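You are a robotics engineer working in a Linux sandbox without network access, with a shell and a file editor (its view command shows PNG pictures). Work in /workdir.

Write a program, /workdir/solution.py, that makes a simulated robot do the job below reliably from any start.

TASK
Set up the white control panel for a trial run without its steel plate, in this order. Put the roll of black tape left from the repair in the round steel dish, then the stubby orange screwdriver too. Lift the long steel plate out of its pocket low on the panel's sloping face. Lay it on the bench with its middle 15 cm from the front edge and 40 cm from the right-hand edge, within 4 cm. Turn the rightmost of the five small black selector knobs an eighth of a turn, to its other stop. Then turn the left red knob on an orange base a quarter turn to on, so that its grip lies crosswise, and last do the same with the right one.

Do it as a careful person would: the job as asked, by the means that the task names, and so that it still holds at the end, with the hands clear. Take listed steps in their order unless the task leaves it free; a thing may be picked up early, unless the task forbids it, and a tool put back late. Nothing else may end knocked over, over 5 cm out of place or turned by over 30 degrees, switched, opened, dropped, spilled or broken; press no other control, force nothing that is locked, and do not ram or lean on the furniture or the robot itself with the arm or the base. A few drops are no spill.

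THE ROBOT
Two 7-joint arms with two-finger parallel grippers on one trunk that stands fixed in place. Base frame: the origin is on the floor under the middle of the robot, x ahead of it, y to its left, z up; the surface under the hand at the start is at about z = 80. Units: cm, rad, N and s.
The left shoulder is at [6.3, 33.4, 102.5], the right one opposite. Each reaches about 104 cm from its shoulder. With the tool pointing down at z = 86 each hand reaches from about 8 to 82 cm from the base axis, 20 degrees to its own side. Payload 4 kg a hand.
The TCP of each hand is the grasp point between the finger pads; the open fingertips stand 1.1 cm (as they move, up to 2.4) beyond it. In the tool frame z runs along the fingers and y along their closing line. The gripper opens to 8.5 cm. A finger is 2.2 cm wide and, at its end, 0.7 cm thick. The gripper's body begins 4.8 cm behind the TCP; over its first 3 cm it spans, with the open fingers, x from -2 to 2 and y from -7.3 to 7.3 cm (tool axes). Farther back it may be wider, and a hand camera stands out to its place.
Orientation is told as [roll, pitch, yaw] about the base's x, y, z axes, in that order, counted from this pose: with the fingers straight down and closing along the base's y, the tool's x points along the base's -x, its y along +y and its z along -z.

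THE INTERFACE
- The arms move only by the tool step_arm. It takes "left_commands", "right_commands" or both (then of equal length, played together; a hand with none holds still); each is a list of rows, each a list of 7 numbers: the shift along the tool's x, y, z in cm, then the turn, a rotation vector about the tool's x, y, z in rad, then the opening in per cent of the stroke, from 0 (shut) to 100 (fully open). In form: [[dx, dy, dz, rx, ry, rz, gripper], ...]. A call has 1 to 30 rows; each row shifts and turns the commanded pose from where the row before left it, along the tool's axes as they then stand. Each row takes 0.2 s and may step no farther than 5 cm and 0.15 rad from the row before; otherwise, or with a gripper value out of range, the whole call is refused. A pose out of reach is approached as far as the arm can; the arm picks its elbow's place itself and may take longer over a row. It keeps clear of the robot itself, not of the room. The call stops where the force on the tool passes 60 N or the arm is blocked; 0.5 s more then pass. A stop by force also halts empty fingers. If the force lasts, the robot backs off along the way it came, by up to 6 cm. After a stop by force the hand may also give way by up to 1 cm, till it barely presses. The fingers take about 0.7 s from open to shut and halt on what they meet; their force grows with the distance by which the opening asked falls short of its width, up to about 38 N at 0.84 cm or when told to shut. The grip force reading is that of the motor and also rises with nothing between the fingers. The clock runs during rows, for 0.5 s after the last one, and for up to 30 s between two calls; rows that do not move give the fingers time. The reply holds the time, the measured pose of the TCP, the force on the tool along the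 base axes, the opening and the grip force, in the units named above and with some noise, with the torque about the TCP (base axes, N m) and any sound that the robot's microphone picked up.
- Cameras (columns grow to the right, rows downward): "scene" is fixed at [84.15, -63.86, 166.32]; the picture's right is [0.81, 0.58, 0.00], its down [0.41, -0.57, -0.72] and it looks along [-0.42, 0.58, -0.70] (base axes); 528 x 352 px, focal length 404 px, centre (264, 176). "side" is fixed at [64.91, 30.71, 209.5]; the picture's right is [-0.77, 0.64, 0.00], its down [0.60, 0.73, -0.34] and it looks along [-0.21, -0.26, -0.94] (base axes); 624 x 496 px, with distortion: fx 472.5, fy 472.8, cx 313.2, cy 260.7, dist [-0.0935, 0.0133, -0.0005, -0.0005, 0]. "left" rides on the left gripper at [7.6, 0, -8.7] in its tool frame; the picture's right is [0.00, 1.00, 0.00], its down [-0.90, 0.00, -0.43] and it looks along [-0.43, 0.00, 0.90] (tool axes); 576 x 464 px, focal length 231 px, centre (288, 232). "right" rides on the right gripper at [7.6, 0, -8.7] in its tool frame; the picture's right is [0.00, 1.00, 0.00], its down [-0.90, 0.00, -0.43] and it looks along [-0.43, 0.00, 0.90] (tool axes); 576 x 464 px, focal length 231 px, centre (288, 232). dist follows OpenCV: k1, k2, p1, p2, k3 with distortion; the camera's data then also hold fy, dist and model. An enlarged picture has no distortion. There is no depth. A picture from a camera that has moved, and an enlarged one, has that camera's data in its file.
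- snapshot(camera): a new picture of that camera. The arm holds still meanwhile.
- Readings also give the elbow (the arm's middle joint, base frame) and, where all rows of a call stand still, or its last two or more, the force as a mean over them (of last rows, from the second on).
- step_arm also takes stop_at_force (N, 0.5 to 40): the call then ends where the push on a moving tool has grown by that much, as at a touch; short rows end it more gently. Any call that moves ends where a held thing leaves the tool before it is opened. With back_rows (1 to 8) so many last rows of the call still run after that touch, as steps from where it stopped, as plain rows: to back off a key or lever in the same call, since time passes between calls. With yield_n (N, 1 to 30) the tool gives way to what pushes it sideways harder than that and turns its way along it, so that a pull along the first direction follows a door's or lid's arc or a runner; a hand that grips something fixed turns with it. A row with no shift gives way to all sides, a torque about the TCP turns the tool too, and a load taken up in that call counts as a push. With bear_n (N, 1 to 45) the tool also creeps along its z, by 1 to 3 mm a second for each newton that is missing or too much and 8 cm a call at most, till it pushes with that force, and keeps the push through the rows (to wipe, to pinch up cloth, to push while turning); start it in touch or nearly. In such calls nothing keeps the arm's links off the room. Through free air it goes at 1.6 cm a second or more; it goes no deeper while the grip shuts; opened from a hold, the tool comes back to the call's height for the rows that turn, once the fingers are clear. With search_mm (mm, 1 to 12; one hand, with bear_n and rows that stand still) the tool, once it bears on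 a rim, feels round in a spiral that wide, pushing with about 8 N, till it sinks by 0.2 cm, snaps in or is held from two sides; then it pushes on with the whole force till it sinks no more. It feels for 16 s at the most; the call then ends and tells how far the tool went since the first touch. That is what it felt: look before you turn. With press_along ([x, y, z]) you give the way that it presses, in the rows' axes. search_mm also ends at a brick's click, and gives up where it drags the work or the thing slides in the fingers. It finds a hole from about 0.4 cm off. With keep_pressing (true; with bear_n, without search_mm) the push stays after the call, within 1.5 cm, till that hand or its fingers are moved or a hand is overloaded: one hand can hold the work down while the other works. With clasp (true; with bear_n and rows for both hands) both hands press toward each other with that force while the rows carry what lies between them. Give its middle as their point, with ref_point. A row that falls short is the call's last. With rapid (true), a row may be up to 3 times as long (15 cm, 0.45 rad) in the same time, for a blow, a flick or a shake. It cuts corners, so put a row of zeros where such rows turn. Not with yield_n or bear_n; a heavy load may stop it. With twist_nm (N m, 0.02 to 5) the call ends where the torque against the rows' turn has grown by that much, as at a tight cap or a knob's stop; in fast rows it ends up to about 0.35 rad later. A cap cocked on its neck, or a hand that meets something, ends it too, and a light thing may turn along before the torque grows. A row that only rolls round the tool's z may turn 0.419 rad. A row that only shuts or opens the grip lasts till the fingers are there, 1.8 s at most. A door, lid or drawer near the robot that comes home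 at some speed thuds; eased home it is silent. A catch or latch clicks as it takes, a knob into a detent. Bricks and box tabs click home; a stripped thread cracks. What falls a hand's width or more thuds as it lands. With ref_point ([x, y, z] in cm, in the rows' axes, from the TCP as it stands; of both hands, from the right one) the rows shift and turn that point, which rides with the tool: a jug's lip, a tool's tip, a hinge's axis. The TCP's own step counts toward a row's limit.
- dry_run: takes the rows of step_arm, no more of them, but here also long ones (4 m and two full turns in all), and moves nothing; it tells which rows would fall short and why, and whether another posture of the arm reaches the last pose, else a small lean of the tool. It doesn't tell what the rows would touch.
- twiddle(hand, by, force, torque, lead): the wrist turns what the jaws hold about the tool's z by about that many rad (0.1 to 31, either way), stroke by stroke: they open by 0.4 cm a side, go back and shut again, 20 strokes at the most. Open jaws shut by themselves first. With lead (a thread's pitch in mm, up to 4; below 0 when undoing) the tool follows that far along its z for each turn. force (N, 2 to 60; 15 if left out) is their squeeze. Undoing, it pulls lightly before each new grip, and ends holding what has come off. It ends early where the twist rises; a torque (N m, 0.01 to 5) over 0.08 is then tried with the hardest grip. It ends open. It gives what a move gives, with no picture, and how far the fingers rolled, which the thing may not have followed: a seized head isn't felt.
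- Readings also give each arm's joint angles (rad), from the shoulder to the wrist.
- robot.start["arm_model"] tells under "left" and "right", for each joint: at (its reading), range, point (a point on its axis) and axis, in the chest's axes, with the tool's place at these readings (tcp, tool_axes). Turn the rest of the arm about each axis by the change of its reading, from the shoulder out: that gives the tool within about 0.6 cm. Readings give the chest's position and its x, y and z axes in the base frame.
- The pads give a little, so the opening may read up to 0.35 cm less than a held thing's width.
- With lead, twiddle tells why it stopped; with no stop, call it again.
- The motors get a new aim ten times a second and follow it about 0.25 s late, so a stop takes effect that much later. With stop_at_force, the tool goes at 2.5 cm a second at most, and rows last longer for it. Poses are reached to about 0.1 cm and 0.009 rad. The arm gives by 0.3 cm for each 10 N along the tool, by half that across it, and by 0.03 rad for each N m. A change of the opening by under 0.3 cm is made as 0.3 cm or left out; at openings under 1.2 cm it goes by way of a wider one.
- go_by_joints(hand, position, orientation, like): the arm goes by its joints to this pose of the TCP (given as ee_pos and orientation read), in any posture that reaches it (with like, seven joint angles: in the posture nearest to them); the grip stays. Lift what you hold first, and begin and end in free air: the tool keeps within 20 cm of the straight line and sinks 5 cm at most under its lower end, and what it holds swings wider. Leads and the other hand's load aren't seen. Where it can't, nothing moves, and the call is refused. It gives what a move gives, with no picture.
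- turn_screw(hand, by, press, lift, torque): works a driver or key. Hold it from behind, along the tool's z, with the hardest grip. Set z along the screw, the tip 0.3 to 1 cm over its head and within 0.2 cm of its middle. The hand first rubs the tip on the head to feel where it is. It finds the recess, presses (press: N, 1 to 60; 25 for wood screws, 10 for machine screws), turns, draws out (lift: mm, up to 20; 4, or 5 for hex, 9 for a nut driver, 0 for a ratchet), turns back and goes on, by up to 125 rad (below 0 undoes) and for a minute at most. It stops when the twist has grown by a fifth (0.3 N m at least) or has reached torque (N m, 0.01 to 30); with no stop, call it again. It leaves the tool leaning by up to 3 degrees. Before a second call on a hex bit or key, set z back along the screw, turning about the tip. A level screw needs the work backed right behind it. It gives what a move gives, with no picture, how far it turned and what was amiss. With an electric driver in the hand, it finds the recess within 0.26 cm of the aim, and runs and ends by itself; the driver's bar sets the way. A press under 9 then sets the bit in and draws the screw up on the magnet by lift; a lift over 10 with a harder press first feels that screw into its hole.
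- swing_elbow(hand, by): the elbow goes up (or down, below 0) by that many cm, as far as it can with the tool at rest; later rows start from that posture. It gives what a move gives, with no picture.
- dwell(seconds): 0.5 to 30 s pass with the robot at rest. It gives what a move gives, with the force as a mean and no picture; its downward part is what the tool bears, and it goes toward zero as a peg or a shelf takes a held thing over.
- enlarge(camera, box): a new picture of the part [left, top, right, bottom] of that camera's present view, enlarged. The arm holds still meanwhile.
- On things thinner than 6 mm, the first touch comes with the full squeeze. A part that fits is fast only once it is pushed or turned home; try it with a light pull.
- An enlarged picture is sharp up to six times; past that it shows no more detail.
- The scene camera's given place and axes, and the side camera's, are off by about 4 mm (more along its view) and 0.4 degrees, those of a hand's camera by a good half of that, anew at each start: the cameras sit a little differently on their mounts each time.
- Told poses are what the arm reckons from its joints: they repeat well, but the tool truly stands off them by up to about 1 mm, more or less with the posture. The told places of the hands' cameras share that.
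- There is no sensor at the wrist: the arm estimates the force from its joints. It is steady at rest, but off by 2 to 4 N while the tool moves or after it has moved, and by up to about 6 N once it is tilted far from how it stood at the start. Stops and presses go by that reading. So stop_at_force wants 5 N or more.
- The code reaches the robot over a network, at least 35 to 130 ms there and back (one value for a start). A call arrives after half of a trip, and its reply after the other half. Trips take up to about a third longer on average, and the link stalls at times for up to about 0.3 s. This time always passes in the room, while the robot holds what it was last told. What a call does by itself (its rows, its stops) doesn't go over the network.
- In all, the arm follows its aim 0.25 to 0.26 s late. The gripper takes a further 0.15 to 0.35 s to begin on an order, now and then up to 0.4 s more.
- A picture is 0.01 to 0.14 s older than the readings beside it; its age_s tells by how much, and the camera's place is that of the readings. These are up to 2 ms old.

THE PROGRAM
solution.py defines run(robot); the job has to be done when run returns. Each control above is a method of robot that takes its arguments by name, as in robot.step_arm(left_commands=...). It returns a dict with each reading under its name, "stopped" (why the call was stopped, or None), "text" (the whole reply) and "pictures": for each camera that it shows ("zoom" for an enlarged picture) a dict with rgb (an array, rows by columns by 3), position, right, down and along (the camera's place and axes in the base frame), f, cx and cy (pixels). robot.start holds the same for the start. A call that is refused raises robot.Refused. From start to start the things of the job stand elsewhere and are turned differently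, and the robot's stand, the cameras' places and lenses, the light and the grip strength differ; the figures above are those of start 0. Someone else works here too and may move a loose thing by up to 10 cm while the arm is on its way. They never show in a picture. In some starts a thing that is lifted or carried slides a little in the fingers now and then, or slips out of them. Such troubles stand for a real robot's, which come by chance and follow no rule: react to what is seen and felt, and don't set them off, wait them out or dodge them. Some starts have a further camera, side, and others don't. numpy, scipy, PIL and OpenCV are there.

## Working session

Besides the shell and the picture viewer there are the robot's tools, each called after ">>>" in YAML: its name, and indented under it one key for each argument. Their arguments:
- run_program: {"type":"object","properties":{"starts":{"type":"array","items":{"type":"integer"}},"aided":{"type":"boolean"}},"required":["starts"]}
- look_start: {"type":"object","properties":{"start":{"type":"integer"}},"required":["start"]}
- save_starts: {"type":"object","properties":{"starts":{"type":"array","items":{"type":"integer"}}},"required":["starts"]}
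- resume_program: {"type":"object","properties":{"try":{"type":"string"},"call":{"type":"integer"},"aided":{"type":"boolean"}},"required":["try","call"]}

Start 0 reads:
time: 0.0
left_ee_pos: [37.26, 5.31, 120.07]
left_orientation: [0.0, 0.0, 0.0]
left_ft_force: [0.0, 0.0, 0.0]
left_torque: [0.0, 0.0, 0.0]
left_finger_gap: 8.51
left_gripper_force: 0.0
left_joint angles: [0.693, 0.274, -0.045, 1.038, 0.012, 1.829, 2.409]
left_elbow: [15.11, 26.12, 143.0]
right_ee_pos: [30.06, -22.59, 126.17]
right_orientation: [0.0, 0.0, 0.0]
right_ft_force: [0.0, 0.0, 0.0]
right_torque: [0.0, 0.0, 0.0]
right_finger_gap: 8.51
right_gripper_force: 0.1
right_joint angles: [1.552, -0.157, 0.911, 1.241, 0.134, 1.995, 2.55]
right_elbow: [6.7, -39.09, 144.09]
chest position: [0.01, 0.01, 102.48]
chest axes: [[1.0, 0.0, 0.0], [0.0, 1.0, 0.0], [0.0, 0.0, 1.0]]
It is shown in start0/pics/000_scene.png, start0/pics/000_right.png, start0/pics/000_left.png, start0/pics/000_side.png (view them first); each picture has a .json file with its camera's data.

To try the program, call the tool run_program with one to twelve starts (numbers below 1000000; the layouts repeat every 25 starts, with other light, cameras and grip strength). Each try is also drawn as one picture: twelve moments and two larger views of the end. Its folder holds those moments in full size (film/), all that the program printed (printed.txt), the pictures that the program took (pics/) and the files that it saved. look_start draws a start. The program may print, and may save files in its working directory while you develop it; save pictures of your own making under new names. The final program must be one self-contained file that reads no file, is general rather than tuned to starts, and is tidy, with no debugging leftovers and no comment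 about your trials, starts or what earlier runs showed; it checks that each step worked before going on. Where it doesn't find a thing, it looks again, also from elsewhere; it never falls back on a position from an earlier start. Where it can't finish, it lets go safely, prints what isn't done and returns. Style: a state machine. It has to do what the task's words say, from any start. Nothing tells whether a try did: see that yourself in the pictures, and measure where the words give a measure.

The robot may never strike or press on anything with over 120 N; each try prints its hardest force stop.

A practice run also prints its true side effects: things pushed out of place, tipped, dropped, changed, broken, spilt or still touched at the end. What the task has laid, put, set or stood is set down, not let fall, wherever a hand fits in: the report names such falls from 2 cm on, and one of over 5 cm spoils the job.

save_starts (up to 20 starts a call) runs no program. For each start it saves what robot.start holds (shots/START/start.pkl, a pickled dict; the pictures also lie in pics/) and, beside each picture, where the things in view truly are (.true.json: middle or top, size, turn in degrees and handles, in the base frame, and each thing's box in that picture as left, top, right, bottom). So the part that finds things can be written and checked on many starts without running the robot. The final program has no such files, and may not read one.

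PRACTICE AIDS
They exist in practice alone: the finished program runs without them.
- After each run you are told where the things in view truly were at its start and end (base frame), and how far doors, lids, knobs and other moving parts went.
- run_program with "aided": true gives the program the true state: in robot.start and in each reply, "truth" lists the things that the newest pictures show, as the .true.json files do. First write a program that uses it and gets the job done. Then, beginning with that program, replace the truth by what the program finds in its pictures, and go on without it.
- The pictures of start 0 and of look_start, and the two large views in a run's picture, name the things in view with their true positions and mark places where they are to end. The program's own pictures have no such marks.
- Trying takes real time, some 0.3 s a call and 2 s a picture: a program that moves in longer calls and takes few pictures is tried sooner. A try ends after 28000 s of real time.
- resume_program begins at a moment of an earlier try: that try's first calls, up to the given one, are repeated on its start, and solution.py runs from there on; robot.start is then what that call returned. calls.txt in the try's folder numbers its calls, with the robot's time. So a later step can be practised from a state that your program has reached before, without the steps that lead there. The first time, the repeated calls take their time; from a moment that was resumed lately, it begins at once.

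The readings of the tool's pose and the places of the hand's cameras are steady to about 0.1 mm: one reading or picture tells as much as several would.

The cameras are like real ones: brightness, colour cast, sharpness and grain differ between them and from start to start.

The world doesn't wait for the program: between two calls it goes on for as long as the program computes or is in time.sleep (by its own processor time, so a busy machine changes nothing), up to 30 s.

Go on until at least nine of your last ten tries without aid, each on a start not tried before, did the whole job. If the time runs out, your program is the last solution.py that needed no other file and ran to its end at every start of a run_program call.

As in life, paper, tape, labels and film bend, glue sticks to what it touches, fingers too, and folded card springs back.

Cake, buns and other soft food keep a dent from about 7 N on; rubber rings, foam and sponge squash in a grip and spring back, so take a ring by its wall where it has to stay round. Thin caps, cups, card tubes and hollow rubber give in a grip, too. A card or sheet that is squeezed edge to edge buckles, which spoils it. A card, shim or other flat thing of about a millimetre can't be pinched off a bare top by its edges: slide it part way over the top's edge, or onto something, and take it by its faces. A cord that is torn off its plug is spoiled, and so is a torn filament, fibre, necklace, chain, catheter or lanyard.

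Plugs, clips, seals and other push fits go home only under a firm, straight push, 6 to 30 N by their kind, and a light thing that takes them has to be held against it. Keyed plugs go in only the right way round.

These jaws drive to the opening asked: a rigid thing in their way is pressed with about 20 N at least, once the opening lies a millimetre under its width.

```bash
cd /workdir; ls -laR . | head -50; cat start0/pics/*.json; nproc; free -g; python3 -V
```

```text
.:
total 16
drwxr-xr-x  4 agent agent 4096 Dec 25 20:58 .
drwxr-xr-x 22 root  root  4096 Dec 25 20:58 ..
drwxr-xr-x  2 agent agent 4096 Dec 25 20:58 pics
drwxr-xr-x  3 agent agent 4096 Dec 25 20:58 start0

./pics:
total 8
drwxr-xr-x 2 agent agent 4096 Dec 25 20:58 .
drwxr-xr-x 4 agent agent 4096 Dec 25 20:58 ..

./start0:
total 12
drwxr-xr-x 3 agent agent 4096 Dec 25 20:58 .
drwxr-xr-x 4 agent agent 4096 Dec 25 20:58 ..
drwxr-xr-x 2 agent agent 4096 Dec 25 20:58 pics

./start0/pics:
total 1548
drwxr-xr-x 2 agent agent   4096 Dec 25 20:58 .
drwxr-xr-x 3 agent agent   4096 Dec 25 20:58 ..
-rw-r--r-- 1 agent agent    194 Jan  1  1970 000_left.json
-rw-r--r-- 1 agent agent 392397 Jan  1  1970 000_left.png
-rw-r--r-- 1 agent agent    194 Jan  1  1970 000_right.json
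-rw-r--r-- 1 agent agent 376215 Jan  1  1970 000_right.png
-rw-r--r-- 1 agent agent    195 Jan  1  1970 000_scene.json
-rw-r--r-- 1 agent agent 331993 Jan  1  1970 000_scene.png
-rw-r--r-- 1 agent agent    274 Jan  1  1970 000_side.json
-rw-r--r-- 1 agent agent 452509 Jan  1  1970 000_side.png
{"position": [29.62, 5.37, 128.67], "right": [-0.0008, 1.0, -0.0012], "down": [0.9023, 0.0012, 0.4312], "along": [0.4312, -0.0008, -0.9023], "f": 231.2, "cx": 288.0, "cy": 232.0, "age_s": 0.036}{"position": [22.49, -22.51, 134.84], "right": [-0.0006, 1.0, -0.0009], "down": [0.9025, 0.001, 0.4307], "along": [0.4307, -0.0005, -0.9025], "f": 231.2, "cx": 288.0, "cy": 232.0, "age_s": 0.02}{"position": [84.15, -63.86, 166.32], "right": [0.8121, 0.5835, 0.0], "down": [0.4073, -0.5668, -0.7161], "along": [-0.4179, 0.5816, -0.698], "f": 404.2, "cx": 264.0, "cy": 176.0, "age_s": 0.095}{"position": [64.91, 30.71, 209.5], "right": [-0.7724, 0.6351, 0.0], "down": [0.5982, 0.7275, -0.3361], "along": [-0.2135, -0.2596, -0.9418], "f": 472.5, "cx": 313.2, "cy": 260.7, "fy": 472.8, "dist": [-0.0935, 0.0133, -0.0005, -0.0005, 0], "model": "radial", "age_s": 0.12}2
               total        used        free      shared  buff/cache   available
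Mem:               3           0           3           0           0           3
Swap:              0           0           0
Python 3.13.15
```

View /workdir/start0/pics/000_scene.png

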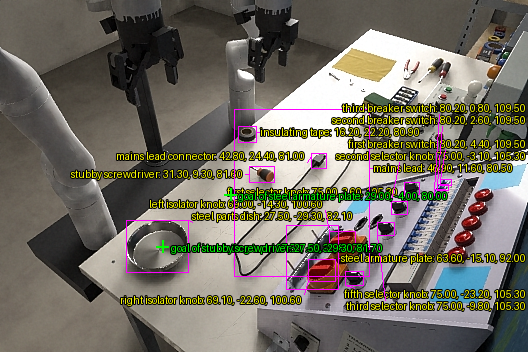

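View /workdir/start0/pics/000_right.png

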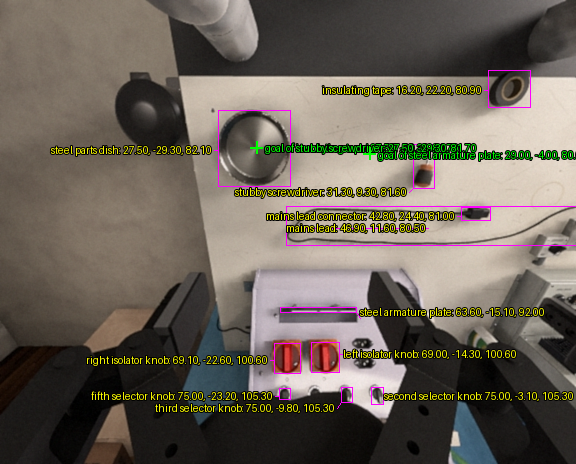

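View /workdir/start0/pics/000_left.png

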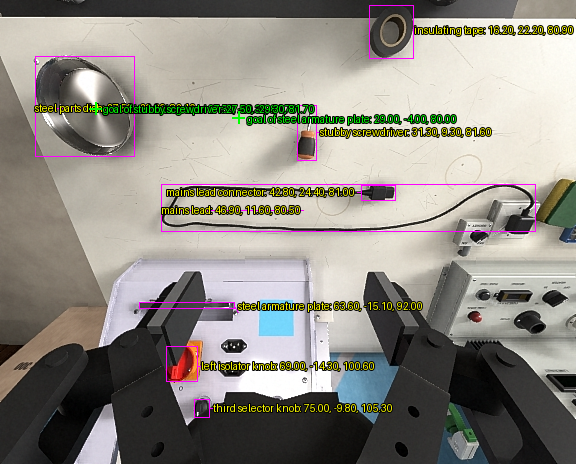

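View /workdir/start0/pics/000_side.png

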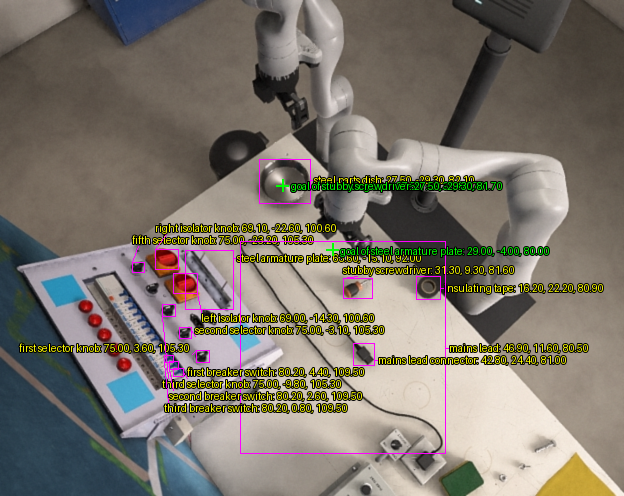

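>>> save_starts:
  starts: [0,1,2,3,4,5,6,7,8,9,10,11,12,13,14,15,16,17,18,19]

```text
shots/0: start.pkl, pics/000_scene.true.json, pics/000_right.true.json, pics/000_left.true.json, pics/000_side.true.json
shots/1: start.pkl, pics/000_scene.true.json, pics/000_right.true.json, pics/000_left.true.json, pics/000_side.true.json
shots/2: start.pkl, pics/000_scene.true.json, pics/000_right.true.json, pics/000_left.true.json, pics/000_side.true.json
shots/3: start.pkl, pics/000_scene.true.json, pics/000_right.true.json, pics/000_left.true.json, pics/000_side.true.json
shots/4: start.pkl, pics/000_scene.true.json, pics/000_right.true.json, pics/000_left.true.json, pics/000_side.true.json
shots/5: start.pkl, pics/000_scene.true.json, pics/000_right.true.json, pics/000_left.true.json, pics/000_side.true.json
shots/6: start.pkl, pics/000_scene.true.json, pics/000_right.true.json, pics/000_left.true.json, pics/000_side.true.json
shots/7: start.pkl, pics/000_scene.true.json, pics/000_right.true.json, pics/000_left.true.json, pics/000_side.true.json
shots/8: start.pkl, pics/000_scene.true.json, pics/000_right.true.json, pics/000_left.true.json, pics/000_side.true.json
shots/9: start.pkl, pics/000_scene.true.json, pics/000_right.true.json, pics/000_left.true.json, pics/000_side.true.json
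shots/10: start.pkl, pics/000_scene.true.json, pics/000_right.true.json, pics/000_left.true.json, pics/000_side.true.json
shots/11: start.pkl, pics/000_scene.true.json, pics/000_right.true.json, pics/000_left.true.json, pics/000_side.true.json
shots/12: start.pkl, pics/000_scene.true.json, pics/000_right.true.json, pics/000_left.true.json, pics/000_side.true.json
shots/13: start.pkl, pics/000_scene.true.json, pics/000_right.true.json, pics/000_left.true.json, pics/000_side.true.json
shots/14: start.pkl, pics/000_scene.true.json, pics/000_right.true.json, pics/000_left.true.json, pics/000_side.true.json
shots/15: start.pkl, pics/000_scene.true.json, pics/000_right.true.json, pics/000_left.true.json, pics/000_side.true.json
shots/16: start.pkl, pics/000_scene.true.json, pics/000_right.true.json, pics/000_left.true.json, pics/000_side.true.json
shots/17: start.pkl, pics/000_scene.true.json, pics/000_right.true.json, pics/000_left.true.json, pics/000_side.true.json
shots/18: start.pkl, pics/000_scene.true.json, pics/000_right.true.json, pics/000_left.true.json, pics/000_side.true.json
shots/19: start.pkl, pics/000_scene.true.json, pics/000_right.true.json, pics/000_left.true.json, pics/000_side.true.json
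```

>>> save_starts:
  starts: [20,21,22,23,24]

```text
shots/20: start.pkl, pics/000_scene.true.json, pics/000_right.true.json, pics/000_left.true.json, pics/000_side.true.json
shots/21: start.pkl, pics/000_scene.true.json, pics/000_right.true.json, pics/000_left.true.json, pics/000_side.true.json
shots/22: start.pkl, pics/000_scene.true.json, pics/000_right.true.json, pics/000_left.true.json, pics/000_side.true.json
shots/23: start.pkl, pics/000_scene.true.json, pics/000_right.true.json, pics/000_left.true.json, pics/000_side.true.json
shots/24: start.pkl, pics/000_scene.true.json, pics/000_right.true.json, pics/000_left.true.json, pics/000_side.true.json
```

```bash
cd /workdir; ls shots/0 shots/0/pics; cat shots/0/pics/000_scene.true.json; echo; python3 -c "
import pickle
s=pickle.load(open('shots/0/start.pkl','rb'))
for k,v in s.items():
    if k=='pictures':
        for c,p in v.items(): print(c,{a:(b.shape if a=='rgb' else b) for a,b in p.items()})
    else: print(k,':',v)
"
```

```text
shots/0:
pics
start.pkl

shots/0/pics:
000_left.json
000_left.png
000_left.true.json
000_right.json
000_right.png
000_right.true.json
000_scene.json
000_scene.png
000_scene.true.json
000_side.json
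000_side.png
000_side.true.json
{"time_s": 0.0, "things": [{"name": "insulating tape", "centre": [16.2, 22.2, 80.9], "size": [6.2, 6.2, 1.9], "yaw": -2.0, "tilt": 0, "foot_top_z": [80.0, 81.9], "box": [238, 126, 256, 142]}, {"name": "steel parts dish", "centre": [27.5, -29.3, 82.1], "size": [15.0, 14.6, 4.2], "yaw": 139.0, "tilt": 0, "foot_top_z": [80.0, 84.2], "box": [126, 220, 188, 272]}, {"name": "stubby screwdriver", "centre": [31.3, 9.3, 81.6], "size": [9.5, 3.6, 3.3], "yaw": 174.0, "tilt": 0, "foot_top_z": [80.0, 83.3], "handles": [[33.9, 9.0, 81.6]], "box": [249, 166, 274, 182]}, {"name": "steel armature plate", "centre": [63.6, -15.1, 92.0], "size": [18.0, 1.1, 3.8], "yaw": -90.0, "tilt": 44, "foot_top_z": [90.2, 93.7], "box": [286, 225, 338, 289]}, {"name": "bench front strip", "top": [27.0, 12.0, 80.0], "size": [110.0, 24.0], "yaw": -90.0}, {"name": "fifth selector knob", "centre": [75.0, -23.2, 105.3], "handles": [[74.5, -23.2, 105.7]], "moves": "turns", "axis": [0.69, 0.0, -0.72], "pivot": [75.3, -23.2, 104.9], "now": 0.0, "shut_open": [0.0, 45.0], "box": [345, 271, 363, 285]}, {"name": "left isolator knob", "centre": [69.0, -14.3, 100.6], "handles": [[68.5, -14.3, 101.1]], "moves": "turns", "axis": [0.69, 0.0, -0.72], "pivot": [69.2, -14.3, 100.4], "now": 0.0, "shut_open": [0.0, 90.0], "box": [329, 231, 355, 250]}, {"name": "right isolator knob", "centre": [69.1, -22.6, 100.6], "handles": [[68.5, -22.6, 101.1]], "moves": "turns", "axis": [0.69, 0.0, -0.72], "pivot": [69.2, -22.6, 100.4], "now": 0.0, "shut_open": [0.0, 90.0], "box": [308, 259, 335, 281]}, {"name": "first selector knob", "centre": [75.0, 3.6, 105.3], "handles": [[74.5, 3.6, 105.7]], "moves": "turns", "axis": [0.69, 0.0, -0.72], "pivot": [75.3, 3.6, 104.9], "now": 0.0, "shut_open": [0.0, 45.0],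 "box": [404, 182, 419, 194]}, {"name": "mains lead", "centre": [46.9, 11.6, 80.5], "corners": [[49.4, -22.2, 81.0], [45.7, 55.0, 83.5], [42.2, 54.4, 82.4], [43.1, -17.9, 80.3]], "top_z": 83.9, "box": [234, 109, 369, 276]}, {"name": "second selector knob", "centre": [75.0, -3.1, 105.3], "handles": [[74.5, -3.1, 105.7]], "moves": "turns", "axis": [0.69, 0.0, -0.72], "pivot": [75.3, -3.1, 104.9], "now": 0.0, "shut_open": [0.0, 45.0], "box": [391, 201, 407, 214]}, {"name": "third selector knob", "centre": [75.0, -9.8, 105.3], "handles": [[74.5, -9.8, 105.7]], "moves": "turns", "axis": [0.69, 0.0, -0.72], "pivot": [75.3, -9.8, 104.9], "now": 0.0, "shut_open": [0.0, 45.0], "box": [377, 222, 394, 235]}, {"name": "mains lead connector", "centre": [42.8, 24.4, 81.0], "size": [2.8, 2.0, 6.5], "yaw": 0.0, "tilt": 90, "foot_top_z": [80.0, 82.0], "box": [311, 153, 326, 168]}, {"name": "first breaker switch", "centre": [80.2, 4.4, 109.5], "handles": [[80.0, 4.4, 109.5]], "moves": "turns", "axis": [0.0, 1.0, 0.0], "pivot": [81.3, 4.4, 109.3], "now": -0.0, "shut_open": [0.0, 76.0], "box": [440, 179, 451, 185]}, {"name": "second breaker switch", "centre": [80.2, 2.6, 109.5], "handles": [[80.0, 2.6, 109.5]], "moves": "turns", "axis": [0.0, 1.0, 0.0], "pivot": [81.3, 2.6, 109.3], "now": -0.0, "shut_open": [0.0, 76.0], "box": [437, 184, 448, 190]}, {"name": "third breaker switch", "centre": [80.2, 0.8, 109.5], "handles": [[80.0, 0.8, 109.5]], "moves": "turns", "axis": [0.0, 1.0, 0.0], "pivot": [81.3, 0.8, 109.3], "now": -0.0, "shut_open": [0.0, 76.0], "box": [434, 189, 445, 195]}]}
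stopped : None
text : time: 0.0
left_ee_pos: [37.26, 5.31, 120.07]
left_orientation: [0.0, 0.0, 0.0]
left_ft_force: [0.0, 0.0, 0.0]
left_torque: [0.0, 0.0, 0.0]
left_finger_gap: 8.51
left_gripper_force: 0.0
left_joint angles: [0.693, 0.274, -0.045, 1.038, 0.012, 1.829, 2.409]
left_elbow: [15.11, 26.12, 143.0]
right_ee_pos: [30.06, -22.59, 126.17]
right_orientation: [0.0, 0.0, 0.0]
right_ft_force: [0.0, 0.0, 0.0]
right_torque: [0.0, 0.0, 0.0]
right_finger_gap: 8.51
right_gripper_force: 0.1
right_joint angles: [1.552, -0.157, 0.911, 1.241, 0.134, 1.995, 2.55]
right_elbow: [6.7, -39.09, 144.09]
chest position: [0.01, 0.01, 102.48]
chest axes: [[1.0, 0.0, 0.0], [0.0, 1.0, 0.0], [0.0, 0.0, 1.0]]
time : 0.0
left_ee_pos : [37.26, 5.31, 120.07]
left_orientation : [0.0, 0.0, 0.0]
left_ft_force : [0.0, 0.0, 0.0]
left_torque : [0.0, 0.0, 0.0]
left_finger_gap : 8.51
left_gripper_force : 0.0
left_joint angles : [0.693, 0.274, -0.045, 1.038, 0.012, 1.829, 2.409]
left_elbow : [15.11, 26.12, 143.0]
right_ee_pos : [30.06, -22.59, 126.17]
right_orientation : [0.0, 0.0, 0.0]
right_ft_force : [0.0, 0.0, 0.0]
right_torque : [0.0, 0.0, 0.0]
right_finger_gap : 8.51
right_gripper_force : 0.1
right_joint angles : [1.552, -0.157, 0.911, 1.241, 0.134, 1.995, 2.55]
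right_elbow : [6.7, -39.09, 144.09]
chest position : [0.01, 0.01, 102.48]
chest axes : [[1.0, 0.0, 0.0], [0.0, 1.0, 0.0], [0.0, 0.0, 1.0]]
scene {'position': array([ 84.15, -63.86, 166.32]), 'right': array([0.8121, 0.5835, 0.    ]), 'down': array([ 0.4073, -0.5668, -0.7161]), 'along': array([-0.4179,  0.5816, -0.698 ]), 'f': 404.2, 'cx': 264.0, 'cy': 176.0, 'age_s': 0.095, 'rgb': (352, 528, 3)}
right {'position': array([ 22.49, -22.51, 134.84]), 'right': array([-6.e-04,  1.e+00, -9.e-04]), 'down': array([0.9025, 0.001 , 0.4307]), 'along': array([ 4.307e-01, -5.000e-04, -9.025e-01]), 'f': 231.2, 'cx': 288.0, 'cy': 232.0, 'age_s': 0.02, 'rgb': (464, 576, 3)}
left {'position': array([ 29.62,   5.37, 128.67]), 'right': array([-8.0e-04,  1.0e+00, -1.2e-03]), 'down': array([0.9023, 0.0012, 0.4312]), 'along': array([ 4.312e-01, -8.000e-04, -9.023e-01]), 'f': 231.2, 'cx': 288.0, 'cy': 232.0, 'age_s': 0.036, 'rgb': (464, 576, 3)}
side {'position': array([ 64.91,  30.71, 209.5 ]), 'right': array([-0.7724,  0.6351,  0.    ]), 'down': array([ 0.5982,  0.7275, -0.3361]), 'along': array([-0.2135, -0.2596, -0.9418]), 'f': 472.5, 'cx': 313.2, 'cy': 260.7, 'fy': 472.8, 'dist': array([-0.0935,  0.0133, -0.0005, -0.0005,  0.    ]), 'model': 'radial', 'age_s': 0.12, 'rgb': (496, 624, 3)}
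arm_model : {'left': {'at': [0.69272, 0.27471, -0.04503, 1.03795, 0.01309, 1.82876, 2.40873], 'range': [[-3.05433, 3.05433], [-2.19911, 2.19911], [-3.05433, 3.05433], [0.03491, 2.53073], [-3.05433, 3.05433], [-2.04204, 2.04204], [-3.05433, 3.05433]], 'point': [[6.0, 33.0, -12.84], [6.34, 33.41, 0.0], [11.14, 30.26, 20.25], [15.11, 26.14, 40.51], [29.66, 12.19, 45.84], [37.26, 5.32, 48.54], [37.26, 5.31, 31.8]], 'axis': [[0.0, 0.0, -1.0], [0.6386, 0.7695, 0.0], [0.2088, -0.1733, 0.9625], [0.6713, 0.7411, -0.0122], [0.7187, -0.6467, 0.2554], [0.6688, 0.7434, 0.0004], [0.0005, 0.0002, -1.0]], 'slides': [False, False, False, False, False, False, False], 'tcp': [37.26, 5.32, 17.59], 'tool_axes': [[-1.0, -0.0002, -0.0005], [-0.0002, 1.0, 0.0002], [0.0005, 0.0002, -1.0]]}, 'right': {'at': [1.55177, -0.15673, 0.91089, 1.24006, 0.13509, 1.99474, 2.5508], 'range': [[-3.05433, 3.05433], [-2.19911, 2.19911], [-3.05433, 3.05433], [0.03491, 2.53073], [-3.05433, 3.05433], [-2.04204, 2.04204], [-3.05433, 3.05433]], 'point': [[6.0, -33.0, -12.84], [6.54, -33.01, 0.0], [7.11, -36.31, 20.78], [6.67, -39.08, 41.64], [22.07, -28.0, 50.29], [30.08, -22.61, 54.65], [30.06, -22.58, 37.9]], 'axis': [[0.0, 0.0, 1.0], [-0.9998, 0.019, 0.0], [0.003, 0.1561, -0.9877], [-0.5981, 0.7919, 0.1233], [-0.7571, -0.5077, -0.4113], [-0.5572, 0.8304, 0.0005], [0.0003, -0.0004, 1.0]], 'slides': [False, False, False, False, False, False, False], 'tcp': [30.06, -22.58, 23.7], 'tool_axes': [[-1.0, -0.0001, 0.0003], [-0.0001, 1.0, 0.0004], [-0.0003, 0.0004, -1.0]]}}
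```

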